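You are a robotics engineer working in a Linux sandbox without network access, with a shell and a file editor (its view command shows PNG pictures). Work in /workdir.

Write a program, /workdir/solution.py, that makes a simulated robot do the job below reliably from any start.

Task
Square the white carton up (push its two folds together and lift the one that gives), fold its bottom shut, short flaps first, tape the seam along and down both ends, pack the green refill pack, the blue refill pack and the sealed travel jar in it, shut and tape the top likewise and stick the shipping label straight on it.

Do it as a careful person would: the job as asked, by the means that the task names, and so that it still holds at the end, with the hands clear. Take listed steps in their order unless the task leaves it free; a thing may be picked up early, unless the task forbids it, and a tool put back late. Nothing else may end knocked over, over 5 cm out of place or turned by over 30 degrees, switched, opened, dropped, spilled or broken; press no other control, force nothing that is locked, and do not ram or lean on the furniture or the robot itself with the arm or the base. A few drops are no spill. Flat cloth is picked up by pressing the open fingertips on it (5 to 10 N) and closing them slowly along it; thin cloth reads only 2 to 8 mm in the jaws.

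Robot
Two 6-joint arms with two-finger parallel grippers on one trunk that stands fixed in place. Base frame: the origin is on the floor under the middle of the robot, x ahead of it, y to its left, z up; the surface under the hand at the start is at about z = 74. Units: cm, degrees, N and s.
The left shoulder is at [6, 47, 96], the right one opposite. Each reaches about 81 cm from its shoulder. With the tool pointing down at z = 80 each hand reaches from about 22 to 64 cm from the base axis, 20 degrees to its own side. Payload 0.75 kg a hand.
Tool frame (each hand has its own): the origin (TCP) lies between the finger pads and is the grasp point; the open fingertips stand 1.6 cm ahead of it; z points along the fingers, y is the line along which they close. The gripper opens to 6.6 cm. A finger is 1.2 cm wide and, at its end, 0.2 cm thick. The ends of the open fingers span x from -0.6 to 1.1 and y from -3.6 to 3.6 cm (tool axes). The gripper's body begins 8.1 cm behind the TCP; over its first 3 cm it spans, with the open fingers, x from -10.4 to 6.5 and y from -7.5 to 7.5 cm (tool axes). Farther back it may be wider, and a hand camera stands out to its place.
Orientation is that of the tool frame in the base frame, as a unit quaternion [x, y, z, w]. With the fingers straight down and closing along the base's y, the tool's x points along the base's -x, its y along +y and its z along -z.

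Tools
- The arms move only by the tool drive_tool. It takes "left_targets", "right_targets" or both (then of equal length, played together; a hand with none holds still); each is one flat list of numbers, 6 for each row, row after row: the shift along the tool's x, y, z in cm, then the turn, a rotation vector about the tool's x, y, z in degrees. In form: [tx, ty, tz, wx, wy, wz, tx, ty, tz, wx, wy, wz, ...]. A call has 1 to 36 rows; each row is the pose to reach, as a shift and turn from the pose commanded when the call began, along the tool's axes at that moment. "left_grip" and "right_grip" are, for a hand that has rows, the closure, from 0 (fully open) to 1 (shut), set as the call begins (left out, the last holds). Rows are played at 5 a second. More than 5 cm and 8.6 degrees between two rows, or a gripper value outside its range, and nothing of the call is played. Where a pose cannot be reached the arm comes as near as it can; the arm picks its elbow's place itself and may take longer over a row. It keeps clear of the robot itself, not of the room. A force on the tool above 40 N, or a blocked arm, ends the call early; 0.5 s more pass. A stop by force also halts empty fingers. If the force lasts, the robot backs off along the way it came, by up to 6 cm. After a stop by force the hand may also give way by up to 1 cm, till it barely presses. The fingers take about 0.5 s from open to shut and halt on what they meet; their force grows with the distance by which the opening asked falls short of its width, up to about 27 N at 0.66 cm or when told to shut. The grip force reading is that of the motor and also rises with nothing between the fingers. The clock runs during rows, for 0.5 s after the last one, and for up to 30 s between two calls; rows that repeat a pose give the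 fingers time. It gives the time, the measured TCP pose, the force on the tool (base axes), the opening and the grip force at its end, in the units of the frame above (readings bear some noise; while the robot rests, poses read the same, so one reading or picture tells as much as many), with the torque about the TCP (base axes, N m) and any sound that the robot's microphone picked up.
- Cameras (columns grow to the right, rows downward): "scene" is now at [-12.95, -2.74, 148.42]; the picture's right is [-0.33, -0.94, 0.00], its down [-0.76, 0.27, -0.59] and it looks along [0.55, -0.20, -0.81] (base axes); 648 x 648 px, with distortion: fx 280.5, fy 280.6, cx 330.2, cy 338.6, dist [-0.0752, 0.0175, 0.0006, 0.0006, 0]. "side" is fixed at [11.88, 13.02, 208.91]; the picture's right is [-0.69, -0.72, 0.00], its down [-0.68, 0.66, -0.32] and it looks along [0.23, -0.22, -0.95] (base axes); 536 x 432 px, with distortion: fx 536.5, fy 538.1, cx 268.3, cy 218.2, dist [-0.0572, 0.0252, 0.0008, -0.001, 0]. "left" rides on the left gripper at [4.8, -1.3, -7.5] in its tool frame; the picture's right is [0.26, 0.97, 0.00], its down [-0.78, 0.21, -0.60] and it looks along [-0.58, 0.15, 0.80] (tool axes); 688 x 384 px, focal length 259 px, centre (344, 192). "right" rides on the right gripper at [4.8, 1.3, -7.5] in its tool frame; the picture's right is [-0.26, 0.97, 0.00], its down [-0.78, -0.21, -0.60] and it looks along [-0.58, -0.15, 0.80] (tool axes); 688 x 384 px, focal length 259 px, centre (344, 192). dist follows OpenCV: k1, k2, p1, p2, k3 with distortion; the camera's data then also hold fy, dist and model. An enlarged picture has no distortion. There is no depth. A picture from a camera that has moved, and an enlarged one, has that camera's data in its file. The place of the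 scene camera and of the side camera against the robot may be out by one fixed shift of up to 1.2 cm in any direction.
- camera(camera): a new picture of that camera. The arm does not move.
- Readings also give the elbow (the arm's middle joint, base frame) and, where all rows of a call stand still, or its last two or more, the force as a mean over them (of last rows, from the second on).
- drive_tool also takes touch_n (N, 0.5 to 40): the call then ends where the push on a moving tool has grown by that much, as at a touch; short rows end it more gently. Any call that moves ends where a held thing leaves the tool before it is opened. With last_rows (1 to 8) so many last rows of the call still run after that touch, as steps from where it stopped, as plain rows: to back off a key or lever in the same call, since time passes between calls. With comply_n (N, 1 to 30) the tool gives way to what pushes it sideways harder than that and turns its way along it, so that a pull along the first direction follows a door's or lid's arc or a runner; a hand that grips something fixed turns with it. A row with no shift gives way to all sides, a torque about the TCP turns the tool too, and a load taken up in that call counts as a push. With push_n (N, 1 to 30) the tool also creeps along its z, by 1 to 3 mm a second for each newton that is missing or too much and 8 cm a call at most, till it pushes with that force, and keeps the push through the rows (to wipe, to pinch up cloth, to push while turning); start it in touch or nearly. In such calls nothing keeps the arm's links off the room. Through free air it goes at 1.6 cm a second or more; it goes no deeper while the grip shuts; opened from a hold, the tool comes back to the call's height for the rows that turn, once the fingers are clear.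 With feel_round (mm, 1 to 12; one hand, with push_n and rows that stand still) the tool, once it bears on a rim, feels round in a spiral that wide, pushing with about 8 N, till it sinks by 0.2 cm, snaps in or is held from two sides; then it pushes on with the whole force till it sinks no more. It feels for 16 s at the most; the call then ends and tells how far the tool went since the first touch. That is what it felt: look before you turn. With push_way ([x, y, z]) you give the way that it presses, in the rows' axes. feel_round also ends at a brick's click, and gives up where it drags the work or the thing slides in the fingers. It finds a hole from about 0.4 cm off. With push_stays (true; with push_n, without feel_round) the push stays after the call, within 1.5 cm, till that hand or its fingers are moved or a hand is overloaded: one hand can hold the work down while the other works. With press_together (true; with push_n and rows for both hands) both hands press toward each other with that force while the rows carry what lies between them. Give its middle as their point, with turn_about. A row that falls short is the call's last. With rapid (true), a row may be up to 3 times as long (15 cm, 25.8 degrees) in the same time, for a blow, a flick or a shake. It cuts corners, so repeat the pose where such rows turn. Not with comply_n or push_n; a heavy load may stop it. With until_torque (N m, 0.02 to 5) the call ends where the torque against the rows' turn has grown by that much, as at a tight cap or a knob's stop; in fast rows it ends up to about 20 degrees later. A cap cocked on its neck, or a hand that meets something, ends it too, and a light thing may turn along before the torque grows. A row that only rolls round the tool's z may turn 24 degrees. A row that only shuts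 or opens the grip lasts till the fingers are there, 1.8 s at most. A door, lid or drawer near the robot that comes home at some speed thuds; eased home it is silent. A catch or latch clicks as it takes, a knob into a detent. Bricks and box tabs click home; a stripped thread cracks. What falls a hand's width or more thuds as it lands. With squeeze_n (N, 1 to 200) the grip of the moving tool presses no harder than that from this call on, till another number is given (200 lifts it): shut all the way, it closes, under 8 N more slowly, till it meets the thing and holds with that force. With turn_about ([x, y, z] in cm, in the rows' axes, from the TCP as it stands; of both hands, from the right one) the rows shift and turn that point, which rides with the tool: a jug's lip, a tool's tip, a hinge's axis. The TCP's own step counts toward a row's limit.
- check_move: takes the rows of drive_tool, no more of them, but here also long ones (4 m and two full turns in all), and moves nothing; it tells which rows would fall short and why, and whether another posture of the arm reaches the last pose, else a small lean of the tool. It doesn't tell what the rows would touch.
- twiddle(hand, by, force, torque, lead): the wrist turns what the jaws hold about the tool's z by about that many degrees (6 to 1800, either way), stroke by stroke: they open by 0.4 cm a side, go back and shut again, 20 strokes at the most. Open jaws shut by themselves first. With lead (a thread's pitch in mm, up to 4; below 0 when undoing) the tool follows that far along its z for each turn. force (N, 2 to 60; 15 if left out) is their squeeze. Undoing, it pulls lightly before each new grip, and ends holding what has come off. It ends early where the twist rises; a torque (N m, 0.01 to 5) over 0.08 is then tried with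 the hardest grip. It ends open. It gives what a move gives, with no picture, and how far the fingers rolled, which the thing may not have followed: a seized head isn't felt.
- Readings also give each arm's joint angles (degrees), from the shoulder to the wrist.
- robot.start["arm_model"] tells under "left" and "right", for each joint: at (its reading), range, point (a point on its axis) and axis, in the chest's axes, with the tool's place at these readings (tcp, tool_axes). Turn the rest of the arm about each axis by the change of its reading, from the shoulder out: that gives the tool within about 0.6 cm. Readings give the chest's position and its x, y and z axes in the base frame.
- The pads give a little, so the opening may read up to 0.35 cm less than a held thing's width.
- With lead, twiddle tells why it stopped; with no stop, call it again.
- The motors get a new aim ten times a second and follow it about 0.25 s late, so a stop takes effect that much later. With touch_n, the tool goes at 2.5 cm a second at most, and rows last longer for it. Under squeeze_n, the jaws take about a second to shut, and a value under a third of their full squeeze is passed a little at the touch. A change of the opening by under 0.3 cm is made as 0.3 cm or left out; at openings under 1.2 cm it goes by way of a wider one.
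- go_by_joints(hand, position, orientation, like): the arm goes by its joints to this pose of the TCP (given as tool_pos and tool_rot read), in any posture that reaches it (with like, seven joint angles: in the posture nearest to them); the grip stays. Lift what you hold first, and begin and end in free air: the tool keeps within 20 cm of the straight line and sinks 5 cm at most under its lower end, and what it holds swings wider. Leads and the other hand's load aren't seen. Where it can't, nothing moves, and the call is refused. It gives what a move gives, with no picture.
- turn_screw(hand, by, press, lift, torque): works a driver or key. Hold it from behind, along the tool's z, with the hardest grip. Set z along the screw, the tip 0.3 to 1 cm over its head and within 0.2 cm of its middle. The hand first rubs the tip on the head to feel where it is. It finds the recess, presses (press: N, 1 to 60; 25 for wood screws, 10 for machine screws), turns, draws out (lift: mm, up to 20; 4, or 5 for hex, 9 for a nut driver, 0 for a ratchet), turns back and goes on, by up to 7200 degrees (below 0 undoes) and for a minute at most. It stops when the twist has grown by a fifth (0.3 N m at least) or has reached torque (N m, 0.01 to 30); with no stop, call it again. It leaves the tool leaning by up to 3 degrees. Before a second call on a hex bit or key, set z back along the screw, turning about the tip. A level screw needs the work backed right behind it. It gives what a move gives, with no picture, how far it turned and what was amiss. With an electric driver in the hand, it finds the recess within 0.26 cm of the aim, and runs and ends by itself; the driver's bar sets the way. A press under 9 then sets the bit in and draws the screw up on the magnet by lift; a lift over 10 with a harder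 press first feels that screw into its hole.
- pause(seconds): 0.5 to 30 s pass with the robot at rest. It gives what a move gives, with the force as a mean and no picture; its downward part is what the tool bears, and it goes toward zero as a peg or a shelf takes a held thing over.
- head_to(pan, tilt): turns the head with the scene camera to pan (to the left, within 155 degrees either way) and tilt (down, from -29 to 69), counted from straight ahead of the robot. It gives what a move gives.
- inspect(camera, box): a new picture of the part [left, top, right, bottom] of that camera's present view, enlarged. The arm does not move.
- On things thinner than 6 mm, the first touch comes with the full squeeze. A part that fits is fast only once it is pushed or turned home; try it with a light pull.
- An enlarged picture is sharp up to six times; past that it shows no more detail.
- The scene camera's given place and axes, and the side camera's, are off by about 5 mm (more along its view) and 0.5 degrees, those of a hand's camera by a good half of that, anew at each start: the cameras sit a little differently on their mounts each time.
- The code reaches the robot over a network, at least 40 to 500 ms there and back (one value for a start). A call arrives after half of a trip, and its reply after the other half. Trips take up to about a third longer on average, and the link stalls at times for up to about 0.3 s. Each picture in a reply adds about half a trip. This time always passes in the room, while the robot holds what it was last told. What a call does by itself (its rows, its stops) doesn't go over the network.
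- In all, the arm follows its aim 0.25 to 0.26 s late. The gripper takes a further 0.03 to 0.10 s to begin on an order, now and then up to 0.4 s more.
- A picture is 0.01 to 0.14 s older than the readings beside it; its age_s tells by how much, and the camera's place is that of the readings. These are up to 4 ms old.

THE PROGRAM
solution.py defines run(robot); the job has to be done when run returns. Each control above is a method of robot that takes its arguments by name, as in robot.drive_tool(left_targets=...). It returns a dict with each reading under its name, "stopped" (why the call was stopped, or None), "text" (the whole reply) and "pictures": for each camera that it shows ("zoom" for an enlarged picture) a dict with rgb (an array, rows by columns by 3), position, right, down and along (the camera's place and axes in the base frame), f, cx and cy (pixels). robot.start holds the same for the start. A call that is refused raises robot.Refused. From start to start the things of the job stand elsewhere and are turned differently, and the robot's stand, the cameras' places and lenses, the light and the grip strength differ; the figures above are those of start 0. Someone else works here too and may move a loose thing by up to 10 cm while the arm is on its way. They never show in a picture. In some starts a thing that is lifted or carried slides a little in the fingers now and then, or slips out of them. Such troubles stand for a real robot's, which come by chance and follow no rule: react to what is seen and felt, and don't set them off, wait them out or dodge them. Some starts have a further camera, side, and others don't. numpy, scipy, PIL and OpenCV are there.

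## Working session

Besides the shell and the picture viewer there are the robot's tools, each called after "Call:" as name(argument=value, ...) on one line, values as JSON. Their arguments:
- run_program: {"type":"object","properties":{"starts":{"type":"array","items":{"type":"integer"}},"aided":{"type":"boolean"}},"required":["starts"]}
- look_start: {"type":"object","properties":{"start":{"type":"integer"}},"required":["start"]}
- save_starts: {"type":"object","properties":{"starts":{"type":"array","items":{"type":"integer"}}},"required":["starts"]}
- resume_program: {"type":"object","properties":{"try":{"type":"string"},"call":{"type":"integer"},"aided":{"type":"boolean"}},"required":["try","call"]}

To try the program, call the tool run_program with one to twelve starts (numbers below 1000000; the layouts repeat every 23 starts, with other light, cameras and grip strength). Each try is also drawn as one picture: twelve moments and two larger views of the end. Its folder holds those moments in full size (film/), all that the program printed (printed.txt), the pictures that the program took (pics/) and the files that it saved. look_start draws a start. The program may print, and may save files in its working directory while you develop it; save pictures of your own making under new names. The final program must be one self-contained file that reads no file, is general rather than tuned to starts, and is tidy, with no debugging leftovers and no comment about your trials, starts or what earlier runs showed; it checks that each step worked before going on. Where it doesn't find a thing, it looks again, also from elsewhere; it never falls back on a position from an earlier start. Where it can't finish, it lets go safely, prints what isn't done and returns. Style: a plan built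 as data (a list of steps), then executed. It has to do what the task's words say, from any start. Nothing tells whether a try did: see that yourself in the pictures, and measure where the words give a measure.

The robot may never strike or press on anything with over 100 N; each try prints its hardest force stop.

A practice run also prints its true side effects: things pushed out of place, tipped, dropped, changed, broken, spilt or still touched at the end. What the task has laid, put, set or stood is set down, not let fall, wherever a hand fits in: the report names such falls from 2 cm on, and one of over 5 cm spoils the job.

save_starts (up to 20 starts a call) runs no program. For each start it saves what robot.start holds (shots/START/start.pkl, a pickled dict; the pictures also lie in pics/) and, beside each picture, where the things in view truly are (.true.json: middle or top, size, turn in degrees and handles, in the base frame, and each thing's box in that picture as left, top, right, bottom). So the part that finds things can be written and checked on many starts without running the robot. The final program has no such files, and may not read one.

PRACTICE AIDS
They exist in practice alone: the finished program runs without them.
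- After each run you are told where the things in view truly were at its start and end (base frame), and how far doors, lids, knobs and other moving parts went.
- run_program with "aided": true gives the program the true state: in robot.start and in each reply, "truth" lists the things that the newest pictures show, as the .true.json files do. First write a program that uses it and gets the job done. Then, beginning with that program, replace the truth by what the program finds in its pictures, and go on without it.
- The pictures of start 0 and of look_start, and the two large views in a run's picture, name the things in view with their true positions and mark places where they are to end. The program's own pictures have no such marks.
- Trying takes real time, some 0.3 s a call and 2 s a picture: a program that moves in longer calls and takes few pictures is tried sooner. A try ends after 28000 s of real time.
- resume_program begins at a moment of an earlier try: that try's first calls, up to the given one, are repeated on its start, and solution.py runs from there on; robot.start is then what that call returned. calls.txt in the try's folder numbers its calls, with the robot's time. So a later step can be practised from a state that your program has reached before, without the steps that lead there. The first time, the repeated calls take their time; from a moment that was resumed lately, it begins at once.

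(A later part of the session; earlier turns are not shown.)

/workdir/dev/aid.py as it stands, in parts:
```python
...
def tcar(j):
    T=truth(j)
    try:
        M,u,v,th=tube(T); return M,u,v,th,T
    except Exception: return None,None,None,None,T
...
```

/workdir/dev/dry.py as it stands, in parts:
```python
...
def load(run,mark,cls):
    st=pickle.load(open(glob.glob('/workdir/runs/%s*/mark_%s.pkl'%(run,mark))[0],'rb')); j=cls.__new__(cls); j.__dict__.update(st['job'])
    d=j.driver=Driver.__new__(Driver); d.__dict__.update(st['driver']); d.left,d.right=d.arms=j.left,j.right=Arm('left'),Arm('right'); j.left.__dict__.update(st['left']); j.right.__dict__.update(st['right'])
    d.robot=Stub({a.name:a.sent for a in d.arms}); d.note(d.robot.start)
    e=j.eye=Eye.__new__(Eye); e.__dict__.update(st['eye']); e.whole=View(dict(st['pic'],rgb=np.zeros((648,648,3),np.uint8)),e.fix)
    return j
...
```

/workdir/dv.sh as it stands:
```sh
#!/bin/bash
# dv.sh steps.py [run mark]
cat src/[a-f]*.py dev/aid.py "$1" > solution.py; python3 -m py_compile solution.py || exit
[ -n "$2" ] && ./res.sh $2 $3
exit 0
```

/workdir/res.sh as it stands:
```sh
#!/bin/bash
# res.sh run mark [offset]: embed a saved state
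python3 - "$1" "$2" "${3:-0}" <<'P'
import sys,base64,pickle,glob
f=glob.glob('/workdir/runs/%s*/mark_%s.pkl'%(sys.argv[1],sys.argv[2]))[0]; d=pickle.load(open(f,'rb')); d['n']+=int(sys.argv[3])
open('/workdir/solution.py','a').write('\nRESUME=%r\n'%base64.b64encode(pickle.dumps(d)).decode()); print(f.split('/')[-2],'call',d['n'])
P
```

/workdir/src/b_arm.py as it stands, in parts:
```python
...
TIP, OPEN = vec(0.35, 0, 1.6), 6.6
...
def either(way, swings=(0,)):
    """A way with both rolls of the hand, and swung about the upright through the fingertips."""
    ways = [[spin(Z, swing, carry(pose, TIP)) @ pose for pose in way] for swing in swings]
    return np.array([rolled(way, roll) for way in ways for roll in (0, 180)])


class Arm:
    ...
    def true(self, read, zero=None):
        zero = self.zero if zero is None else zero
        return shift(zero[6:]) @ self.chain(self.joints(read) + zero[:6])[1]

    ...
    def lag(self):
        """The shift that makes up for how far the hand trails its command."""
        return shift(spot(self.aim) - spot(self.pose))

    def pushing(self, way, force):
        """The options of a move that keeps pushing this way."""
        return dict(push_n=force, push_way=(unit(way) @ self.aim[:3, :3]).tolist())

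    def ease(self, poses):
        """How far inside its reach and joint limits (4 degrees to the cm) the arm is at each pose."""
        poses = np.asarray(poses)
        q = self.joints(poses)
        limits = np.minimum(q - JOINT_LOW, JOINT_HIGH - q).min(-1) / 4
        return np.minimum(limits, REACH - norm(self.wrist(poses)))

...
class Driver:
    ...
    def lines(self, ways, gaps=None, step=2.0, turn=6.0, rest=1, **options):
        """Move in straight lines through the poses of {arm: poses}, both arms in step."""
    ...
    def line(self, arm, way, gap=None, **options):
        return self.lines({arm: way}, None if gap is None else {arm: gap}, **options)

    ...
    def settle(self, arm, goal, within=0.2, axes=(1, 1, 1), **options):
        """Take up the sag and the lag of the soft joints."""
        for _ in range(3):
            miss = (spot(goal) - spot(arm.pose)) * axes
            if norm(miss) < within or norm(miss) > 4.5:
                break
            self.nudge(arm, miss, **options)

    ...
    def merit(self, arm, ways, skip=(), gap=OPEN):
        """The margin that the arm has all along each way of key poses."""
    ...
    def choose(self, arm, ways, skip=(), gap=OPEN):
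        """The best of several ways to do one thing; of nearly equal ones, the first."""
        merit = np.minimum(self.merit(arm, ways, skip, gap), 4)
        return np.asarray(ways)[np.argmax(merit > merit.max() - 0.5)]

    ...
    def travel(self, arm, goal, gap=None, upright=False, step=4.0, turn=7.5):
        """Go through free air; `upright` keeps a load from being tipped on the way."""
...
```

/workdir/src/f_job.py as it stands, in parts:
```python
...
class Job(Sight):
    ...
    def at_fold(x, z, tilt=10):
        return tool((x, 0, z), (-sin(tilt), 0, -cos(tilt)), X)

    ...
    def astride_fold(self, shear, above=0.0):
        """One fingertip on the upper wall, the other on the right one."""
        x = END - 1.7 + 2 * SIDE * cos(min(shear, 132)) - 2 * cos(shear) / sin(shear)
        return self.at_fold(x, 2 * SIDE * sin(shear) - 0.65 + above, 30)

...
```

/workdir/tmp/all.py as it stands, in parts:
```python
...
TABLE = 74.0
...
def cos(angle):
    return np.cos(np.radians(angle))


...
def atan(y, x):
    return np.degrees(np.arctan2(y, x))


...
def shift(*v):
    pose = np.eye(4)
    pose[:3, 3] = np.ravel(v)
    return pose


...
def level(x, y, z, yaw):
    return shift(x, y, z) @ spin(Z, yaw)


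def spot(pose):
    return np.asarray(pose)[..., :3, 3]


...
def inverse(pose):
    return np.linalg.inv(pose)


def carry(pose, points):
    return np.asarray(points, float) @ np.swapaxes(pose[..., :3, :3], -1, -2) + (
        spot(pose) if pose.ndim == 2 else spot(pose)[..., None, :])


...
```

```bash
cd /workdir && wc -l dev/e[1-9].py dev/e1[0-5].py | head -20; sed -n 1,40p dev/e3.py | cut -c1-220; echo ------; sed -n 1,30p dev/e4.py | cut -c1-220; echo -----; cat runs/090*/printed.txt | cut -c1-180 | head -30; echo; cat runs/091*/printed.txt | cut -c1-180
```

```text
   14 dev/e1.py
   27 dev/e2.py
   19 dev/e3.py
   33 dev/e4.py
   12 dev/e5.py
   30 dev/e6.py
   29 dev/e7.py
   18 dev/e8.py
   18 dev/e9.py
   28 dev/e10.py
   22 dev/e11.py
   24 dev/e12.py
   30 dev/e13.py
   19 dev/e14.py
   21 dev/e15.py
  344 total
def run(robot):
    b=Bot(robot)
    b.go(left=([30,35,110],DOWN),right=([42,-58,105],DOWN))
    a=rot(Z,-11)@X; bb=np.cross(Z,a); H=V(44.7,-58.3,76.9)
    a0=-0.5
    def tool(p): return frame(rot(bb,p)@a,bb)
    R=tool(35); P=H+a*a0
    b.jgo(right=(P+Z*5-a*2,R),rg=0.2); b.rep('pre','right')
    b.go(right=(P,R),step=1.5); b.rep('at','right'); b.cam('right','at')
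    b.grip('right',1); b.rep('shut','right'); b.cam('side'); b.show('blue tape gun')
    N=H+a*24-Z*2.9
    def at(th): return N+rot(bb,th)@(P-N)
    b.jgo(right=(at(35)+Z*1.0,tool(35)),step=1.5); b.rep('35','right'); b.cam('side'); b.show('blue tape gun'); b.zoom('scene',H+[8,0,10],22,'35')
    b.go(right=[(at(t)+Z*1.0,tool(t)) for t in (40,45,50)],step=1.5); b.rep('50','right'); b.cam('side'); b.show('blue tape gun')
    b.by(right=[-4,0,8],step=1); b.rep('up','right'); b.cam('side'); b.show('blue tape gun'); b.zoom('scene',H+[8,0,15],22,'up'); b.cam('right','up')
    robot.pause(seconds=5); b.cam('side'); b.show('blue tape gun')
    b.go(right=(V(42,-55,108),tool(90)),step=1.5,turn=4); b.rep('up','right'); b.cam('side'); b.show('blue tape gun'); b.zoom('scene',V(42,-55,97),22,'up'); b.cam('right','up')
    for t in (30,60):
        b.go(right=(V(42,-55,108),rot(a,t)@tool(90)),step=1.5,turn=4); b.rep('lean','right'); b.cam('side'); b.show('blue tape gun'); b.zoom('scene',V(42,-48,100),22,'lean'); b.cam('right','lean')
------
def gunpose(b):
    b.cam('side'); t=b.tr['blue tape gun']; H=np.array(t['handles'][0]); C=np.array(t['centre']); print('    gun',H,C-H,t['yaw'],t['tilt']); return H,C
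def pickgun(b):
    a=rot(Z,-11)@X; bb=np.cross(Z,a); H=V(44.7,-58.3,76.9)
    def tool(p): return frame(rot(bb,p)@a,bb)
    R=tool(90); P=H
    b.go(right=(P+Z*8,R),rg=0.2)
    b.go(right=(P,R),step=1.5)
    b.grip('right',1)
    N=H+a*24-Z*2.9
    def at(th): return N+rot(bb,th)@(P-N)
    b.go(right=[(at(t)+Z*1.5-a*t/70*20,tool(90-t/70*25)) for t in range(10,71,10)],step=1.5); gunpose(b)
    b.by(right=[0,0,4],step=1); gunpose(b)
    b.go(right=(V(34,-50,104),DOWN),step=1.5,turn=4); b.rep('hang','right'); gunpose(b); b.cam('right','hang')
O=V(0,-3.8,23.15)
def gun(roller,lean,yaw=0,side=0):
    R=rot(Z,yaw)@rot(Y,side)@rot(X,lean)@DOWN; return np.array(roller)-R@O,R
def run(robot):
    b=Bot(robot)
    b.go(left=([30,35,110],DOWN),right=([42,-58,95],DOWN))
    pickgun(b)
    b.go(right=gun([31,-53,80],25),step=1.5); H,C=gunpose(b)
    side=np.degrees((C-H)[0]/8.5)
    b.go(right=gun([31,-53,80],25,0,side),step=1.5); H,C=gunpose(b);  b.zoom('scene',[31,-55,80],10,'above')
    for i in range(14):
        b.by(right=[0,0,-0.5])
        if b.last['right_contact_force'][2]>9: break
    b.rep('down','right')
    gunpose(b); b.zoom('scene',[31,-55,78],10,'touch')
    for i in range(3):
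-----
   v10 lying (37.5 -7.9 74.0 y-90) sh 2 q 0.67 true (37.9 -7.8 y-90) z 74.7 sh 2
     [128] l tip [-13.6  -0.3   4.2] err [ 0.1 -0.2  0.2] F [-5.3 -4.9  4.5] w 0.0 
     [129] r tip [28.9 -0.1  3.4] err [-0.1 -0.1 -0.6] F [ 0.7  8.9 -5.3] w 0.0 
     [131] l tip [-12.7  -0.2   1.5] err [-0.  -0.2  0.2] F [-4.9 -4.3  4.8] w 0.0 r tip [28.6  0.2  1.8] err [0.1 0.2 0.3] F [ 1.5 -0.2  3.5] w 0.0 
     [132] l tip [-11.8   0.    0.1] err [-0.1 -0.1  0.2] F [-6.2 -4.7  5.7] w 0.0 
     [133] r tip [25.5  0.1  0.4] err [0.6 0.3 0.2] F [ 4.9 -2.7  5.1] w 0.0 
     [134] r tip [24.9 -0.1  0.4] err [ 1.5  0.1 -0.6] F [ 8.7 -2.1 -4. ] w 0.0 
     [135] r tip [24.4  0.2  2.9] err [ 2.2  0.4 -0.9] F [11.4 -2.7 -7.5] w 0.0 
   v11 lying (38.2 -6.3 74.0 y-92) sh 9 q 0.51 true (38.7 -6.2 y-92) z 75.8 sh 2
     [139] r tip [25.5  0.6  3.8] err [ 2.7  0.7 -0.9] F [15.8 -1.2 -7.4] w 0.0 
   v12 lying (38.6 -5.9 74.0 y-92) sh 9 q 0.47 true (39.1 -5.7 y-92) z 76.3 sh 2
     [143] r tip [25.6  0.6  4. ] err [ 3.4  1.  -0.7] F [19.7 -3.2 -3.2] w 0.0 
   v13 lying (38.8 -5.7 74.0 y-92) sh 10 q 0.48 true (39.4 -5.5 y-92) z 76.4 sh 2
     [147] r tip [25.7  1.   4.1] err [ 4.3  1.6 -0.6] F [25.5 -4.3  1.1] w 0.0 
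   v14 lying (39.0 -5.6 74.0 y-91) sh 11 q 0.42 true (39.8 -5.3 y-91) z 76.5 sh 2
     [151] r tip [15.1  0.2 14.8] err [ 0.7  0.2 -0.1] F [ 6.8 -7.6  0.1] w 0.0 
   v15 lying (39.3 -5.8 74.0 y-91) sh 76 q 0.70 true (39.5 -5.9 y-91) z 81.8 sh 76
     [155] r tip [ 9.7  1.2 14.7] err [ 2.   1.2 -0.3] F [14.2 -7.6  1. ] w 3.9 
   v16 lying (42.4 -10.3 74.0 y-88) sh 119 q 0.28 true (40.2 -12.5 y-89) z 84.2 sh 132
     [159] r tip [ 4.3 -2.3 13.7] err [ 2.2  1.1 -0.3] F [15.2 -7.6  1.2] w 3.8 
     [160] l tip [-21.2  -4.1   3.2] err [ 0.1 -0.1 -0.8] F [ 6.7  6.3 -7.7] w 0.0 
     [161] l tip [-63.1 -18.   32.6] err [0.  0.1 0.2] F [-1.2  6.   2.6] w 0.0 
   v17 lying (38.8 -5.8 74.0 y-96) sh 114 q 0.27 true (38.4 -4.8 y-92) z 83.1 sh 113
   [165 drive_tool] row 15 (right hand): F at 44 N (the readings are from after the stop); []
     [165] r tip [ 1.9  2.2 11.2] err [-0. -0. -0.] F [0.9 2.4 3. ] w 3.9 STOP
   v18 lying (38.7 -4.8 74.0 y-98) sh 130 q 0.41 true (38.2 -4.7 y-95) z 81.9 sh 135
     [169] r tip [12.6  1.6 19.8] err [-0.  -0.6 -0.6] F [-0.4  0.8 -5.6] w 4.0 
   v19 lying (39.6 -5.3 74.0 y-115) sh 83 q 0.65 true (39.9 -5.2 y-116) z 81.8 sh 82
#4 square_up done: call 172 t=331 cpu 12 margin 1.4
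   v20 top (32.1 -10.6 93.7 y-84) sh 81 [ 4. -0.  1.  0.] q 0.53 true (32.3 -10.6 y-84) z 93.6 tilt 0 sh 80 bbf=-1 fbf=1 lbf=0 rbf=0

   v7 lying (39.6 -12.5 74.0 y-90) sh 2 q 0.71 
   v8 lying (39.6 -12.5 74.0 y-90) sh 2 q 0.67 true (40.0 -12.5 y-90) z 74.7 sh 2
   v9 lying (31.8 -9.9 74.0 y-90) sh 2 q 0.35 true (31.8 -9.8 y-91) z 74.7 sh 2
#3 drag_flat done: call 124 t=254 cpu 4 margin 0.2
   v10 lying (31.8 -9.9 74.0 y-90) sh 2 q 0.36 true (31.8 -9.8 y-91) z 74.7 sh 2
     [128] l tip [-16.6   0.2   3.5] err [0.4 0.2 0.5] F [-0.   0.2  3.1] w 0.0 
     [129] r tip [28.9 -0.   3. ] err [-0.1 -0.  -1. ] F [-1.8  7.8 -4.3] w 0.0 
     [131] l tip [-13.2  -0.1   1.3] err [ 0.  -0.1  0.3] F [-5.7 -4.   4.6] w 0.0 r tip [28.5  0.3  1.8] err [0.  0.3 0.3] F [0.2 0.7 5.2] w 0.0 
     [132] l tip [-11.7   0.    0.1] err [ 0.1 -0.1  0.2] F [-7.4 -4.   6.8] w 0.0 
     [133] r tip [25.3 -0.2  2.9] err [ 3.   0.1 -0.8] F [23.  -1.6 -7.8] w 0.0 
     [134] r tip [23.8 -0.3  4.9] err [ 2.3  0.1 -0.7] F [17.3 -0.8 -6.3] w 0.0 
   [135 drive_tool] row 18 (right hand): the arm was blocked; the commanded pose is now th []
     [135] r tip [20.4  2.2 13.4] err [-0.  0.  0.] F [ 0.5 -0.4 -0.3] w 0.0 STOP
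   v11 lying (34.7 -6.7 74.0 y-92) sh 23 q 0.33 true (34.9 -5.9 y-92) z 81.2 sh 2
TROUBLE square_up the fold did not give
   at l tip [35.9  4.3 74.1] err [3.8 2.4 0.3] F [ 2.1 -0.7  1.3] w 0.0 ease 6.4
   at r tip [ 33.9 -30.3  87.4] err [0. 0. 0.] F [-0.4 -0.5 -0.3] w 0.0 ease 9.2
```

```bash
cd /workdir && python3 - <<'P'
import json,glob
t=json.load(open(sorted(glob.glob('shots/12/pics/*scene*.true.json'))[0]))
t=t if isinstance(t,list) else t.get('things',t)
for x in t:
    if 'carton' in x['name']: print({k:v for k,v in x.items() if k not in('box',)})
P
sed -n 1,30p dev/e6.py | cut -c1-200; sed -n 1,29p dev/e7.py | cut -c1-200
```

```text
{'name': 'white carton', 'centre': [40.0, -12.5, 74.2], 'size': [22.0, 12.1, 0.4], 'yaw': -90.0, 'tilt': 0, 'foot_top_z': [74.0, 74.3]}
{'name': 'white carton inside', 'top': [34.5, -12.5, 81.8], 'size': [20.8, 13.8], 'yaw': -90.0}
{'name': 'white carton left bottom flap', 'centre': [30.5, -9.0, 74.8], 'handles': [[27.5, -11.4, 74.9]], 'moves': 'turns', 'axis': [0.0, -1.0, 0.03], 'pivot': [34.3, -9.0, 74.8], 'now': 0.0, 'shut_open': [90.0, 0.0]}
{'name': 'white carton left wall', 'centre': [40.0, -9.0, 74.8], 'moves': 'turns', 'axis': [-1.0, 0.0, 0.0], 'pivot': [40.0, -16.5, 74.9], 'now': 2.0, 'shut_open': [90.0, 0.0]}
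{'name': 'white carton front bottom flap', 'centre': [30.1, -12.5, 74.2], 'handles': [[27.1, -8.9, 74.2]], 'moves': 'turns', 'axis': [0.0, 1.0, 0.0], 'pivot': [33.9, -12.5, 74.2], 'now': 0.0, 'shut_open': [90.0, 0.0]}
{'name': 'white carton left top flap', 'centre': [49.5, -9.0, 74.8], 'handles': [[52.5, -9.0, 74.8]], 'moves': 'turns', 'axis': [0.0, 1.0, -0.03], 'pivot': [45.7, -9.0, 74.8], 'now': 0.0, 'shut_open': [90.0, 0.0]}
{'name': 'white carton front top flap', 'centre': [49.9, -12.5, 74.2], 'handles': [[52.9, -12.5, 74.2]], 'moves': 'turns', 'axis': [0.0, -1.0, 0.0], 'pivot': [46.1, -12.5, 74.2], 'now': 0.0, 'shut_open': [90.0, 0.0]}
{'name': 'white carton back bottom flap', 'centre': [30.1, -27.5, 75.1], 'handles': [[27.1, -31.1, 75.1]], 'moves': 'turns', 'axis': [0.0, -1.0, 0.0], 'pivot': [33.9, -27.5, 75.1], 'now': 0.0, 'shut_open': [90.0, 0.0]}
{'name': 'white carton back wall', 'centre': [40.0, -27.5, 75.1], 'moves': 'turns', 'axis': [-1.0, 0.0, 0.0], 'pivot': [40.0, -38.5, 74.9], 'now': 178.0, 'shut_open': [90.0, 0.0]}
{'name': 'white carton back top flap', 'centre': [49.9, -27.5, 75.1], 'handles': [[52.9, -27.5, 75.1]], 'moves': 'turns', 'axis': [0.0, 1.0, 0.0], 'pivot': [46.1, -27.5, 75.1], 'now': 0.0, 'shut_open': [90.0, 0.0]}
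def run(robot):
    b=Bot(robot)
    b.go(left=([30,20,105],DOWN),right=([32,-45,100],DOWN))
    b.cam('side'); b.cam('scene')
    t=b.tr['left wall']; u=unit(np.array(t['pivot'])-np.array(t['centre']))*[1,1,0]; u=unit(u); v=np.cross(Z,u)
    C=np.array(t['centre'])+u*3.5; C[2]=74; print(C,u,v)
    def hand(h,tip,tilt):
        s=1 if h=='left' else -1
        z=-Z*np.cos(np.radians(tilt))+s*u*np.sin(np.radians(tilt))
        R=frame(z,v*s); return np.array(tip)-1.6*z,R
    def look(n):
        b.zoom('scene',C+u*5+Z*6,24,n); b.cam('side'); b.angles()
    Lp=C-u*13; Rp=C+u*28
    b.jgo(left=hand('left',Lp+Z*14,25),right=hand('right',Rp+Z*14,20),lg=0,rg=0)
    b.go(left=hand('left',Lp+Z*2.5,25),right=hand('right',Rp+Z*2.5,20),step=2)
    seek(b,'left',-Z); seek(b,'right',-Z)
    zl=b.pose('left')[0][2]-1.6*np.cos(np.radians(25)); zr=b.pose('right')[0][2]-1.6*np.cos(np.radians(20))
    print(zl,zr)
    look('down')
    Lp=C-u*11.0; Lp[2]=zl+0.0; Rp=C+u*25.3; Rp[2]=zr+0.0
    b.go(left=hand('left',Lp,25),right=hand('right',Rp,20),step=0.5); b.rep('push'); look('push')
    def arc(th): 
        p=C+u*(10.5+14.6*np.cos(np.radians(th)))+Z*14.2*np.sin(np.radians(th)); p[2]+=zr-74; return p
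    for ths in ([4,8,12],[20,30,40],[50,60]):
        b.go(right=[hand('right',arc(th),20+th*0.4) for th in ths],step=0.7); b.rep('arc','right'); look('a%d'%ths[-1])
    b.go(left=hand('left',Lp+Z*2.5,52),step=1,turn=4); look('tilt')
    b.go(right=[hand('right',arc(th),20+th*0.4) for th in (70,80,90)],step=0.7); b.rep('arc','right'); look('a90')
    robot.pause(seconds=3)
    b.by(right=u*8+Z*3,step=0.7); look('free')
    robot.pause(seconds=10); look('later')
def run(robot):
    b=Bot(robot)
    b.go(right=([32,-45,100],DOWN))
    clear(b)
    C,u,v=flatframe(b); print(C,u,v)
    def lh(tip,tilt):
        z=-Z*cs(tilt)+u*sn(tilt); return np.array(tip)-1.6*z,frame(z,v)
    def rh(tip,t):
        z=-Z*cs(t)-u*sn(t); y=-u*cs(t)+Z*sn(t); return np.array(tip)+3.3*y-1.6*z,frame(z,y)
    def look(n):
        b.zoom('scene',C+u*3+Z*6,24,n); b.cam('side'); b.angles()
    Lp=C-u*13; Rp=C+u*28
    b.jgo(left=lh(Lp+Z*14,50),right=rh(Rp+Z*12,18),lg=0,rg=0)
    b.go(left=lh(Lp+Z*2.5,50),right=rh(Rp+Z*2.5,18),step=2)
    seek(b,'left',-Z); seek(b,'right',-Z)
    zl=b.pose('left')[0][2]-lh(V(0,0,0),50)[0][2]-74; zr=b.pose('right')[0][2]-rh(V(0,0,0),18)[0][2]-74
    print(zl,zr)
    C0=C.copy()
    Lp=C-u*10.7+Z*zl
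    b.go(left=lh(Lp,50),right=rh(C+u*24.5+Z*zr,18),step=0.5); b.rep('push'); look('push')
    def arc(th,r=14.6,down=0): return C+u*(10.3+r*cs(th))+Z*(r*sn(th)+zr-down)
    for ths in ([10,20],[30,40],[50,60,70]):
        b.go(right=[rh(arc(th,down=th/70*1.5),18) for th in ths],step=0.7); b.rep('arc'); look('a%d'%ths[-1])
    b.go(right=[rh(arc(80,down=1.7),18),rh(arc(86,down=2.8),18)],step=0.7); b.rep('arc'); look('a86')
    b.by(left=-u*14+Z*2); look('leftoff')
    for ths in ([95,105],[115,125],[135]):
        b.go(right=[rh(arc(th,down=2.8),18) for th in ths],step=0.7); b.rep('arc','right'); look('a%d'%ths[-1])
    b.go(right=[rh(arc(th,down=0),18) for th in (120,100)],step=0.7); b.by(right=u*4+Z*5); look('free')
    robot.pause(seconds=10); look('later')
```

```bash
cd /workdir && cat > dev/s2.py <<'P'
def tflat(j):
    M,u,v,th,T=tcar(j); C=M-u*7.5*cos(th); return level(C[0]-0.3,C[1],TABLE,atan(u[1],u[0])),th,M[2]
def toggle(j):
    d,left,right=j.driver,j.left,j.right
    flat,_,_=tflat(j); j.flat=flat
    stop,back=d.choose(left,flat@j.STOP,['carton'],0)
    keys=flat@[j.at_fold(28.5,0.8,45),j.at_fold(22,10,40),j.astride_fold(144)]
    print(d.merit(right,either(keys),['carton'],0),right.ease(either(keys)))
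    roll=inverse(keys[0])@d.choose(right,either(keys),['carton'],0)[0]
    d.travel(left,back,0); d.travel(right,flat@j.at_fold(29,4,45)@roll,0)
    rel=inverse(flat)@stop
    for zl,zr,tilt,F in [(0.15,0.7,45,10),(0.15,0.4,45,10),(0.15,1.0,45,10),(0.5,0.7,45,10),(0.5,0.4,45,10),(-0.1,0.7,45,10),(-0.1,0.4,45,10),(0.15,0.4,10,10),(0.15,0.7,30,10),(0.15,0.7,45,6),(0.15,0.4,45,18)]:
        flat,th0,_=tflat(j); j.flat=flat
        L=flat@shift(0.2,0,zl-0.1)@rel; R=flat@j.at_fold(27,zr,tilt)@roll
        d.lines({left:[shift(0.6*Z)@L],right:[shift(0.6*Z)@R]},step=1,rest=2)
        d.lines({left:[left.lag@L],right:[right.lag@R]},step=0.5,rest=2)
        d.settle(right,R,0.08,Z); d.settle(left,L,0.08,Z)
        f=lambda a:carry(inverse(flat)@a.pose,TIP)[[0,2]].round(2).tolist()
        s='%s th0 %.0f L%s R%s'%((zl,zr,tilt,F),th0,f(left),f(right)); a0=right.aim
        d.line(right,right.aim,rest=12,**right.pushing(-flat[:3,0],F)); s+=' push L%s R%s'%(f(left),f(right))
        d.line(right,shift(3*Z)@right.aim,step=0.4,**right.pushing(-flat[:3,0],F)); _,th,z=tflat(j)
        print(s,'lift R%s F %.0f'%(f(right),right.force@flat[:3,0]),'-> shear %.0f z %.1f'%(th,z))
        d.line(right,[flat@j.at_fold(25,2,tilt)@roll,flat@j.at_fold(29,1.5,tilt)@roll],step=1.5)
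        d.line(left,shift(1.5*Z)@flat@shift(-2.5,0,0)@rel)
        if carry(inverse(j.flat),spot(tflat(j)[0]))[0]<-0.8 and 0: pass
STEPS=[0,0,0,('toggle',)]
STEPS=[(x,) if x==0 else x for x in STEPS]
P
./dv.sh dev/s2.py 091 3
```

```text
091_start12 call 124
```

Call:
resume_program(try="runs/091_start12", call=124, aided=true)

```text
start 12: the program ran to its end; ended at 499 s after 183 calls; force stops 4, the hardest at 47 N; side effects: order box left bottom is still touched; order box front bottom is still touched; order box right is still touched; picture: runs/092_start12/film.png
truly, at the start (base frame, cm): white carton middle [40.0, -12.5, 74.2], turned -90.0 degrees; refill pack middle [26.2, 9.2, 76.0], turned 78.0 degrees; white carton inside top [34.5, -12.5, 81.8], turned -90.0 degrees; refill pack middle [37.0, 10.0, 76.0], turned -93.0 degrees; sealed travel jar middle [27.2, 27.3, 79.1], turned 106.0 degrees; shipping label middle [50.0, 14.0, 81.5], turned -90.0 degrees; white carton left bottom flap middle [30.5, -9.0, 74.8], turned to 0.0 degrees (shut 90.0, open 0.0); white carton left wall middle [40.0, -9.0, 74.8], turned to 2.0 degrees (shut 90.0, open 0.0); white carton front bottom flap middle [30.1, -12.5, 74.2], turned to 0.0 degrees (shut 90.0, open 0.0); white carton left top flap middle [49.5, -9.0, 74.8], turned to 0.0 degrees (shut 90.0, open 0.0); white carton front top flap middle [49.9, -12.5, 74.2], turned to 0.0 degrees (shut 90.0, open 0.0); white carton back bottom flap middle [30.1, -27.5, 75.1], turned to 0.0 degrees (shut 90.0, open 0.0); white carton back wall middle [40.0, -27.5, 75.1], turned to 178.0 degrees (shut 90.0, open 0.0); white carton back top flap middle [49.9, -27.5, 75.1], turned to 0.0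 degrees (shut 90.0, open 0.0); label feeder middle [52.6, 14.0, 77.7], turned -90.0 degrees
truly, at the end (base frame, cm): refill pack middle [60.8, 37.8, 76.0], turned 0.0 degrees; white carton inside top [17.6, -12.5, 81.9], turned -68.0 degrees; refill pack middle [43.3, 37.7, 76.0], turned -179.0 degrees; sealed travel jar middle [27.2, 27.3, 79.1], turned 106.0 degrees; shipping label middle [50.0, 14.0, 81.5], turned -90.0 degrees; white carton left top flap middle [30.1, -3.7, 75.5], turned to 0.3 degrees (shut 90.0, open 0.0); white carton front top flap middle [31.8, -6.9, 74.3], turned to 0.0 degrees (shut 90.0, open 0.0); white carton right wall middle [29.6, -27.7, 75.3], turned to 6.8 degrees (shut 90.0, open 0.0); white carton back wall middle [28.2, -24.4, 76.6], turned to 173.2 degrees (shut 90.0, open 0.0); white carton left wall middle [21.3, -7.2, 75.5], turned to 6.8 degrees (shut 90.0, open 0.0); white carton back top flap middle [37.4, -20.7, 76.6], turned to 0.0 degrees (shut 90.0, open 0.0); white carton back bottom flap middle [19.1, -28.0, 76.4], turned to 1.6 degrees (shut 90.0, open 0.0); white carton left bottom flap middle [12.5, -10.8, 75.5], turned to -0.4 degrees (shut 90.0, open 0.0); blue tape gun middle [44.0, -58.6, 76.9], turned 17.0 degrees; label feeder middle [52.6, 14.0, 77.7], turned -90.0 degrees; leaflet middle [74.9, -20.0, 87.3], turned -90.0 degrees
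truly, parts that move: white carton left bottom flap turns from 90 (shut) to 0 (open) degrees: 0 at the start, -0.7 to 0 on the way, -0.4 at the end; white carton left wall turns from 90 (shut) to 0 (open) degrees: 2 at the start, 2 to 6.8 on the way, 6.8 at the end; white carton front bottom flap turns from 90 (shut) to 0 (open) degrees: 0 at the start, 0 to 0.7 on the way, 0.6 at the end; white carton left top flap turns from 90 (shut) to 0 (open) degrees: 0 at the start, 0 to 0.3 on the way, 0.3 at the end; white carton front top flap turns from 90 (shut) to 0 (open) degrees: 0 at the start, 0 to 0.1 on the way, 0 at the end; white carton back bottom flap turns from 90 (shut) to 0 (open) degrees: 0 at the start, 0 to 2.6 on the way, 1.6 at the end; white carton back wall turns from 90 (shut) to 0 (open) degrees: 178 at the start, 173.2 to 178 on the way, 173.2 at the end; white carton back top flap turns from 90 (shut) to 0 (open) degrees: 0 at the start, 0 to 0 on the way, 0 at the end
dy; s"]
   [264 drive_tool]  ["left hand out of reach, approached as far as the arm can: row 1 (row 1: the arm would meet the robot's body; s"]
   [265 drive_tool]  ["left hand out of reach, approached as far as the arm can: row 1 (row 1: the arm would meet the robot's body; s"]
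(0.15, 0.7, 30, 10) th0 2 L[-14.44, 1.62] R[25.42, 0.6] push L[-14.44, 1.61] R[23.34, 0.64] lift R[19.31, 3.12] F 1 -> shear 2 z 74.7
   [271 drive_tool]  ["left hand out of reach, approached as far as the arm can: row 1 (row 1: the arm would meet the robot's body; s"]
   [276 drive_tool]  ["left hand out of reach, approached as far as the arm can: row 1 (row 1: the arm would meet the robot's body; s"]
   [277 drive_tool]  ["left hand out of reach, approached as far as the arm can: row 1 (row 1: the arm would meet the robot's body; s"]
   [281 drive_tool]  ["left hand out of reach, approached as far as the arm can: row 1 (row 1: the arm would meet the robot's body; s"]
   [282 drive_tool]  ["left hand out of reach, approached as far as the arm can: row 1 (row 1: the arm would meet the robot's body; s"]
   [283 drive_tool]  ["left hand out of reach, approached as far as the arm can: row 1 (row 1: the arm would meet the robot's body; s"]
(0.15, 0.7, 45, 6) th0 2 L[-11.39, 1.57] R[25.27, 0.63] push L[-11.41, 1.56] R[25.19, 0.64] lift R[23.24, 2.84] F 3 -> shear 2 z 74.7
   [289 drive_tool]  ["left hand out of reach, approached as far as the arm can: row 1 (row 1: the arm would meet the robot's body; s"]
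   [294 drive_tool]  ["left hand out of reach, approached as far as the arm can: row 1 (row 1: the arm would meet the robot's body; s"]
   [295 drive_tool]  ["left hand out of reach, approached as far as the arm can: row 1 (row 1: the arm would meet the robot's body; s"]
   [297 drive_tool]  ["left hand out of reach, approached as far as the arm can: row 1 (row 1: the arm would meet the robot's body; s"]
   [298 drive_tool]  ["left hand out of reach, approached as far as the arm can: row 1 (row 1: the arm would meet the robot's body; s"]
   [299 drive_tool]  ["left hand out of reach, approached as far as the arm can: row 1 (row 1: the arm would meet the robot's body; s"]
(0.15, 0.4, 45, 18) th0 2 L[-11.12, 1.57] R[26.78, 0.38] push L[-11.12, 1.57] R[21.79, 0.14] lift R[21.31, 3.24] F 21 -> shear 2 z 76.2
   [305 drive_tool]  ["left hand out of reach, approached as far as the arm can: row 1 (row 1: the arm would meet the robot's body; s"]
#4 toggle done: call 307 t=498 cpu 2 margin 0.2
```

```bash
cd /workdir && grep -v drive_tool runs/092*/printed.txt | cut -c1-200 | head -16; grep drive_tool runs/092*/printed.txt | head -4 | cut -c1-250
```

```text
[-20.   -4.1] [[9.5 9.  0.3]
 [9.9 9.4 5.5]]
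(0.15, 0.7, 45, 10) th0 2 L[-11.42, 0.1] R[27.07, 0.74] push L[-11.85, 0.09] R[25.33, 0.62] lift R[25.0, 3.2] F 11 -> shear 2 z 75.9
(0.15, 0.4, 45, 10) th0 2 L[-11.34, 0.06] R[26.32, 0.65] push L[-11.34, 0.07] R[26.27, 0.65] lift R[24.48, 3.27] F 9 -> shear 2 z 75.7
(0.15, 1.0, 45, 10) th0 2 L[-11.41, 0.15] R[26.79, 1.03] push L[-11.38, 0.15] R[21.86, 1.01] lift R[18.27, 3.64] F 0 -> shear 2 z 74.7
(0.5, 0.7, 45, 10) th0 2 L[-11.47, 0.44] R[26.85, 0.75] push L[-11.57, 0.46] R[22.62, 0.8] lift R[19.14, 3.37] F 1 -> shear 2 z 74.8
(0.5, 0.4, 45, 10) th0 2 L[-11.43, 0.42] R[25.77, 1.1] push L[-11.43, 0.42] R[24.76, 1.1] lift R[21.79, 3.15] F 2 -> shear 4 z 76.3
(-0.1, 0.7, 45, 10) th0 2 L[-24.59, 1.91] R[12.23, 1.14] push L[-24.6, 1.88] R[9.31, 1.18] lift R[5.76, 3.93] F 3 -> shear 2 z 74.7
(-0.1, 0.4, 45, 10) th0 2 L[-21.65, 1.76] R[25.58, 1.14] push L[-21.62, 1.73] R[22.77, 0.67] lift R[19.04, 3.23] F 6 -> shear 2 z 74.7
(0.15, 0.4, 10, 10) th0 2 L[-17.94, 1.68] R[25.44, 0.79] push L[-17.94, 1.67] R[22.6, 0.68] lift R[18.91, 3.35] F 5 -> shear 2 z 74.7
(0.15, 0.7, 30, 10) th0 2 L[-14.44, 1.62] R[25.42, 0.6] push L[-14.44, 1.61] R[23.34, 0.64] lift R[19.31, 3.12] F 1 -> shear 2 z 74.7
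(0.15, 0.7, 45, 6) th0 2 L[-11.39, 1.57] R[25.27, 0.63] push L[-11.41, 1.56] R[25.19, 0.64] lift R[23.24, 2.84] F 3 -> shear 2 z 74.7
(0.15, 0.4, 45, 18) th0 2 L[-11.12, 1.57] R[26.78, 0.38] push L[-11.12, 1.57] R[21.79, 0.14] lift R[21.31, 3.24] F 21 -> shear 2 z 76.2
#4 toggle done: call 307 t=498 cpu 2 margin 0.2
   [153 drive_tool] row 3 (right hand): F at 42 N (the readings are from after the stop);  []
   [192 drive_tool] row 2 (right hand): F at 47 N (the readings are from after the stop);  []
   [204 drive_tool]  ["left hand out of reach, approached as far as the arm can: row 5 (row 5: the arm would meet the robot's body; s"]
   [205 drive_tool]  ["left hand out of reach, approached as far as the arm can: row 1 (row 1: the arm would meet the robot's body; s"]
```

```bash
cd /workdir && for d in runs/00[5-9]* runs/01[0-4]*; do echo "== $d"; grep -c "" $d/printed.txt; grep -E "^(push|arc|.*lw=|.*left wall)" $d/printed.txt | cut -c1-170 | head -9; done 2>/dev/null | head -90
```

```text
== runs/005_start0
57
== runs/006_start0
22
== runs/007_start0
21
== runs/008_start0
27
== runs/009_start0
13
== runs/010_start12
14
== runs/011_start12
9
== runs/012_start8
23
     {'left bottom flap': 0.0, 'front bottom flap': 0.0, 'left wall': 2.0, 'back bottom flap': 0.0, 'back wall': 178.0, 'back top flap': 0.0, 'left top flap': 0.0, 'front
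push t=26.0 l [47.72 -3.74 78.74] err [0.09 0.04 0.19] [-0.1 -0.   0.1] F [-16.0, 14.7, 2.4] T [-0.25, -0.16, 0.08] w 6.6 q [ 46  64  40  18  57 -44]
push t=26.0 r [ 51.88 -40.81  76.92] err [-0.22  0.23 -1.13] [0.9 1.1 0.1] F [11.2, -0.9, -7.6] T [-0.05, -0.28, -0.16] w 6.6 q [  -1   41   89   25   57 -113]
     {'left bottom flap': 0.0, 'front bottom flap': 0.0, 'left wall': 2.0, 'back bottom flap': 0.0, 'back wall': 178.0, 'back top flap': 0.0, 'left top flap': 0.0, 'front
arc t=28.9 l [47.73 -3.77 78.74] err [0.1  0.01 0.19] [-0.1 -0.2  0. ] F [-13.6, 13.9, 1.8] T [-0.25, -0.16, 0.08] w 6.6 q [ 46  64  40  18  57 -44]
arc t=28.9 r [ 51.38 -40.14  79.52] err [-0.67  0.51 -1.43] [0.7 1.7 0.2] F [2.9, 1.1, -7.7] T [-0.17, -0.28, -0.04] w 6.6 q [  -2   38   89   29   62 -115]
     {'left bottom flap': 0.0, 'front bottom flap': 0.0, 'left wall': 2.0, 'back bottom flap': 0.0, 'back wall': 178.0, 'back top flap': 0.0, 'left top flap': 0.0, 'front
arc t=32.9 l [47.73 -3.78 78.73] err [0.1  0.   0.18] [-0.1 -0.2  0. ] F [-10.8, 10.8, 1.6] T [-0.2, -0.15, 0.1] w 6.6 q [ 46  64  39  18  57 -44]
arc t=32.9 r [ 51.16 -37.72  85.52] err [-0.55  0.12 -1.45] [0.4 1.9 0.1] F [0.8, -0.1, -7.2] T [-0.22, -0.27, -0.08] w 6.6 q [  -3   34   88   38   72 -116]
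== runs/013_start8
25
push t=25.2 l [47.76 -3.8  78.72] err [ 0.13 -0.02  0.15] [-0.  0.  0.] F [-16.5, 16.6, 1.9] T [-0.25, -0.21, 0.11] w 6.6 q [ 46  64  39  18  58 -44]
push t=25.2 r [ 51.8  -40.73  76.9 ] err [-0.3   0.31 -1.15] [ 0.7  1.  -0.2] F [10.5, 0.6, -7.3] T [-0.02, -0.33, -0.17] w 6.6 q [  -1   40   90   25   56 -113]
arc t=28.3 l [47.76 -3.82 78.72] err [ 0.13 -0.04  0.15] [-0.  0.  0.] F [-13.8, 14.1, 2.2] T [-0.28, -0.14, 0.08] w 6.6 q [ 46  64  39  18  58 -44]
arc t=28.3 r [ 51.37 -40.2   79.61] err [-0.68  0.45 -1.34] [0.5 1.5 0. ] F [2.0, 0.2, -6.1] T [-0.21, -0.26, -0.08] w 6.6 q [  -2   38   90   29   61 -115]
arc t=32.2 l [47.76 -3.84 78.71] err [ 0.13 -0.06  0.14] [-0.  0.  0.] F [-11.4, 10.8, 2.2] T [-0.19, -0.12, 0.09] w 6.6 q [ 46  64  39  18  58 -44]
arc t=32.2 r [ 51.32 -37.6   85.71] err [-0.39  0.24 -1.26] [ 0.7  1.5 -0.1] F [7.1, -0.7, -5.6] T [-0.15, -0.18, -0.02] w 6.6 q [  -3   34   88   38   71 -116]
arc t=35.5 l [47.76 -3.85 78.69] err [ 0.13 -0.07  0.12] [-0.  0. -0.] F [-9.5, 8.8, 1.8] T [-0.19, -0.06, 0.06] w 6.6 q [ 46  64  39  18  58 -44]
arc t=35.5 r [ 51.24 -34.31  88.86] err [-0.03 -0.16 -1.13] [ 0.5  1.2 -0.5] F [11.2, -0.7, -4.7] T [-0.26, -0.2, -0.14] w 6.6 q [  -2   32   88   46   75 -116]
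arc t=42.8 l [47.22 -3.08 79.12] err [-0.34  0.12 -1.49] [ 1.   1.1 -0.1] F [10.8, -9.1, -7.2] T [0.03, 0.12, -0.26] w 6.6 q [ 41  54  70  69  34 -94]
== runs/014_start8
21
push t=23.5 l [47.68 -3.77 75.77] err [0.05 0.01 0.11] [-0.  -0.1  0.2] F [-15.3, 17.5, 3.1] T [-0.25, -0.12, 0.15] w 6.6 q [ 46  67  39  18  55 -45]
push t=23.5 r [ 52.44 -43.19  75.03] err [ 0.34 -2.15  0.01] [ 0.5 -0.2 -2. ] F [4.9, -9.5, 10.1] T [-0.05, 0.61, 0.22] w 6.6 q [  -4   43   89   25   54 -115]
arc t=26.5 r [ 51.41 -41.1   76.47] err [-0.64 -0.45 -1.45] [ 0.4  1.6 -0. ] F [1.8, -2.0, -7.5] T [-0.25, -0.35, 0.0] w 6.59 q [  -3   42   89   29   58 -117]
arc t=30.4 r [ 51.64 -39.8   82.72] err [-0.07 -1.96 -1.22] [-0.1  0.7 -1.5] F [2.1, -6.6, -5.1] T [-0.18, -0.3, -0.06] w 6.58 q [  -5   37   89   38   68 -120]
arc t=33.7 r [ 52.17 -38.01  86.17] err [ 0.9  -3.86 -0.79] [-0.2 -0.3 -3.8] F [4.5, -13.2, -0.3] T [-0.16, -0.23, 0.04] w 6.57 q [  -6   35   88   46   72 -120]
arc t=41.1 r [ 50.74 -27.77  88.61] err [ 0.31 -0.65 -0.  ] [ 0.3  0.1 -0.9] F [4.3, -2.5, 2.8] T [-0.07, 0.08, 0.13] w 6.59 q [   3   35   90   60   73 -122]
```

```bash
cd /workdir && for d in runs/01[4-9]* runs/02[0-6]*; do echo "== $d $(grep -c . $d/printed.txt)"; grep -E "wall'?[:=]|[lr]w=" $d/printed.txt | python3 -c "
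import sys,re
print([ (re.findall(r\"(?:left wall': |lw=|right wall': |rw=)(-?[\d.]+)\",l) or ['?'])[0] for l in sys.stdin][:12])"; done; grep -n "def square" -A22 dev/lib*.py dev/x*.py dev/e1[0-9].py dev/e[89].py | cut -c1-230 | head -60
```

```text
== runs/014_start8 21
[]
== runs/015_start12 23
[]
== runs/016_start12 48
[]
== runs/017_start16 32
[]
== runs/018_start16 17
[]
== runs/019_start8 14
[]
== runs/020_start16 36
[]
== runs/021_start16 30
[]
== runs/022_start8 12
[]
== runs/023_start8 13
[]
== runs/024_start18 15
[]
== runs/025_start16 19
[]
== runs/026_start16 21
[]
```

```bash
cd /workdir && for d in runs/01[4-9]* runs/02[0-2]*; do echo "== $d"; grep -vE "^(push|arc) t" $d/printed.txt | head -8 | cut -c1-130; done | head -70; grep -n "def square" -A22 runs/020*/solution.py | cut -c1-200 | head -30
```

```text
== runs/014_start8
[ 49.02 -15.38  74.  ] [ 0.12 -0.99  0.  ] [ 0.99  0.12 -0.  ]
seek left [0.49 0.67 0.29 0.02]
seek t=14.6 l [47.62 -1.91 75.68] err [ 0.23 -0.11  0.93] [-0.2 -0.1  0.3] F [-13.0, 15.7, 10.8] T [0.3, 0.42, -0.23] w 6.6 q [ 45
seek right [0.54 0.52 0.47 0.36 0.04]
seek t=20.6 r [ 52.37 -43.4   75.02] err [-0.05  0.32  0.72] [ 0.9  0.4 -0.8] F [-11.4, -1.8, 16.7] T [-0.11, 0.53, 0.04] w 6.6 q 
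74.20990754074136 73.51649180674254
     babf=0 batf=0 baw=178 frbf=0 frtf=0 lebf=0 letf=0 lew=2 ribf=0 [([49.0, -15.4, 74.2], -83.0, 0)]
     babf=0 batf=0 baw=178 frbf=0 frtf=0 lebf=0 letf=0 lew=2 ribf=0 [([49.3, -15.2, 74.2], -85.0, 0)]
== runs/015_start12
    gun [ 39.1 -19.8 101.4] [ 0.1  5.7 -7.6] 88.0 88
press t=48.0 r [ 39.36 -20.34 100.05] err [ 0.33 -0.06  2.02] [ 1.5 -2.4 -1.1] F [3.0, -3.1, 12.7] T [-0.08, 0.37, 0.24] w 2.18 q 
pull t=51.2 r [ 39.   -27.57  99.04] err [-0.03  0.71  1.01] [ 1.4 -1.5 -0.5] F [9.6, 4.9, 2.1] T [0.49, -0.27, -0.14] w 2.28 q [ 
    gun [ 29.7 -26.4 101.3] [ 0.1  5.8 -7.5] 87.0 88
press t=64.5 r [ 29.39 -26.9   99.72] err [0.18 0.38 1.69] [ 1.8 -2.7 -0.8] F [0.1, -2.6, 14.3] T [0.13, 0.37, 0.19] w 2.18 q [ 24
pull t=68.2 r [ 29.36 -36.6   98.91] err [0.15 0.68 0.88] [ 1.8 -1.8 -0.6] F [6.7, 2.6, 3.6] T [0.62, -0.33, -0.22] w 2.28 q [  0 
    gun [ 39.1 -37.1  96.2] [-0.4  8.5 -4.5] 92.0 89
press t=79.1 r [ 38.99 -38.3   94.44] err [0.12 0.48 1.19] [ 1.5 -1.6 -0.2] F [1.6, -0.3, 5.8] T [0.45, 0.21, 0.3] w 2.16 q [-14  
== runs/016_start12
[ 40.  -12.5  74. ] [ 0. -1.  0.] [ 1.  0. -0.]
TEXT ['stops so far: 1, the hardest at 40 N', 'stopped in row 1 (left hand): the force on the tool passed its limit at 40 N (the r
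seek left [0.09 0.31]
seek t=61.7 l [40.12  1.02 77.23] err [0. 0. 0.] [0. 0. 0.] F [9.6, -9.5, -5.5] T [0.11, 0.06, -0.58] w 6.55 q [  42   46   92   8
TEXT ['stops so far: 1, the hardest at 40 N']
TEXT ['stops so far: 1, the hardest at 40 N']
TEXT ['stops so far: 1, the hardest at 40 N']
TEXT ['stops so far: 1, the hardest at 40 N']
== runs/017_start16
[ 40.5 -11.3  74. ] [ 0.16 -0.99  0.  ] [ 0.99  0.16 -0.  ]
seek left [0.37 0.06]
seek t=56.7 l [38.53  2.67 76.12] err [ 0.26 -0.08  0.79] [-0.7  0.4  0.7] F [-8.2, 12.1, 15.9] T [0.3, 0.34, -0.2] w 6.61 q [  44
seek right [0.53 0.46 0.34 0.03]
seek t=61.3 r [ 44.71 -35.99  76.81] err [0.24 0.35 0.97] [ 0.9 -0.3 -0.7] F [-6.7, -2.2, 21.6] T [-0.71, 0.47, 0.11] w 6.5 q [  7
1.0915398245015382 0.26855349249042604
     babf=0 batf=0 baw=178 frbf=0 frtf=0 lebf=0 letf=0 lew=2 [([40.5, -10.9, 74.2], -81.0, 0)]
     babf=0 batf=0 baw=178 frbf=0 frtf=0 lebf=0 letf=0 lew=2 ribf=0 [([40.4, -11.0, 75.2], -82.0, 6)]
== runs/018_start16
F14 t=72.7 l [38.9   0.84 76.29] err [0.27 0.36 0.17] [ 0.2 -0.1  0.1] F [-7.7, 13.7, 10.4] T [0.1, 0.34, -0.32] w 6.61 q [  46   
F14 t=72.7 r [ 44.52 -32.74  84.67] err [ 1.07 -2.83 -0.67] [-1.   0.2 -4.1] F [0.7, -17.0, 0.4] T [-0.23, 0.4, 0.1] w 6.61 q [ 12
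     babf=0 batf=0 baw=178 frbf=0 frtf=0 lebf=0 letf=0 lew=2 [([40.7, -10.7, 76.5], -81.0, 12)]
F17 t=75.3 l [38.95  0.87 76.27] err [0.32 0.39 0.15] [0.2 0.1 0.1] F [-6.2, 12.6, 10.3] T [0.19, 0.34, -0.45] w 6.61 q [  46   45
F17 t=75.3 r [ 44.84 -32.6   84.79] err [ 1.39 -2.69 -0.55] [-1.  -0.4 -4.6] F [1.1, -18.5, 2.7] T [-0.32, 0.41, 0.18] w 6.61 q [ 
     babf=0 batf=0 baw=178 frbf=0 frtf=0 lebf=0 letf=0 lew=2 [([40.9, -10.6, 76.5], -81.0, 13)]
F20 t=78.0 l [39.04  0.93 76.3 ] err [0.41 0.45 0.18] [0.2 0.  0.2] F [-5.7, 14.7, 10.6] T [0.2, 0.37, -0.47] w 6.61 q [  45   45 
F20 t=78.0 r [ 45.17 -32.44  84.9 ] err [ 1.72 -2.53 -0.44] [-1.1 -1.1 -5. ] F [-1.2, -21.8, 5.7] T [-0.35, 0.45, 0.22] w 6.61 q [
== runs/019_start8
     babf=0 batf=0 baw=141 frbf=0 frtf=0 lebf=0 letf=0 lew=38 ribf=0 [([47.7, -16.5, 74.2], -91.0, 0)]
down t=72.5 r [ 48.07 -28.22  85.49] err [ 0.37 -0.22  0.89] [-0.1 -1.1 -0.3] F [3.3, 0.4, 4.0] T [-0.08, 0.31, -0.04] w 0.0 q [24
     babf=0 batf=0 baw=141 frbf=0 frtf=0 lebf=0 letf=0 lew=38 ribf=0 [([47.7, -16.5, 74.2], -91.0, 0)]
     babf=0 batf=0 baw=141 frbf=0 frtf=0 lebf=0 letf=0 lew=38 ribf=0 [([47.7, -16.5, 74.2], -91.0, 0)]
down t=76.4 r [ 48.12 -28.21  83.53] err [ 0.42 -0.21  0.93] [-0.1 -1.3 -0.2] F [2.2, 0.6, 4.3] T [-0.12, 0.3, -0.01] w 0.0 q [24 
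     babf=0 batf=0 baw=149 frbf=0 frtf=0 lebf=0 letf=0 lew=30 ribf=0 [([47.7, -16.0, 74.2], -91.0, 0)]
     babf=0 batf=0 baw=149 frbf=0 frtf=0 lebf=0 letf=0 lew=30 ribf=0 [([47.7, -16.0, 74.2], -91.0, 0)]
down t=81.2 r [ 48.18 -28.2   81.53] err [ 0.48 -0.2   0.93] [-0.1 -1.1 -0.2] F [1.7, 0.2, 3.9] T [-0.07, 0.26, -0.02] w 0.0 q [24
== runs/020_start16
seek left [0.5  0.49 0.56 0.51 0.46 0.13 0.  ]
seek t=61.6 l [39.3   2.41 75.48] err [ 1.01 -0.25  2.05] [-0.8 -1.8  0.2] F [-10.4, 11.8, 16.6] T [0.19, 0.04, -0.04] w 0.0 q [ 4
TEXT ['stopped in row 3 (right hand): the force on the tool passed its limit at 40 N (the readings are from after the stop); the c
seek right [0.   0.01]
seek t=64.6 r [ 46.23 -40.09  79.55] err [ 0.04 -0.01  0.99] [-0.1 -0.1 -0. ] F [-7.9, 0.8, 16.1] T [-1.39, -0.39, -0.28] w 0.0 q 
C 0.3686291501015262 4.418629150101523
touch 2.0 [40.5, -11.3, 74.2] -81.0 0 Fr [10.1, -4.3, 1.3] err [ 0.38 -0.73  0.01]
C 24.0 0.0 2.0 [40.5, -11.3, 74.2] -81.0 0 Fr [8.8, -4.2, 2.3] err [ 0.31 -0.75  0.02]
== runs/021_start16
TEXT ["stopped in row 3 (left hand): the force on the tool changed by as much as was asked; the commanded pose now lies on the row
TEXT ["stopped in row 3 (right hand): the force on the tool changed by as much as was asked; the commanded pose now lies on the ro
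table t=58.4 l [37.95  3.25 76.13] err [-0.32  0.5   0.  ] [0.7 1.  0.4] F [-0.9, 0.8, -1.0] T [0.06, -0.02, 0.08] w 6.55 q [  44 
table t=58.4 r [ 44.7  -39.47  77.  ] err [-0.27  0.03  0.  ] [-0.2  0.5 -0.1] F [1.9, 0.1, -2.7] T [-0.02, -0.23, -0.14] w 6.61 q
D 1.101539824501529 1.4964918067425401
touch 2.0 [40.1, -10.3, 74.2] -79.0 0 Fr [4.9, 0.0, -0.1] err [ 0.02 -0.15  0.23]
```

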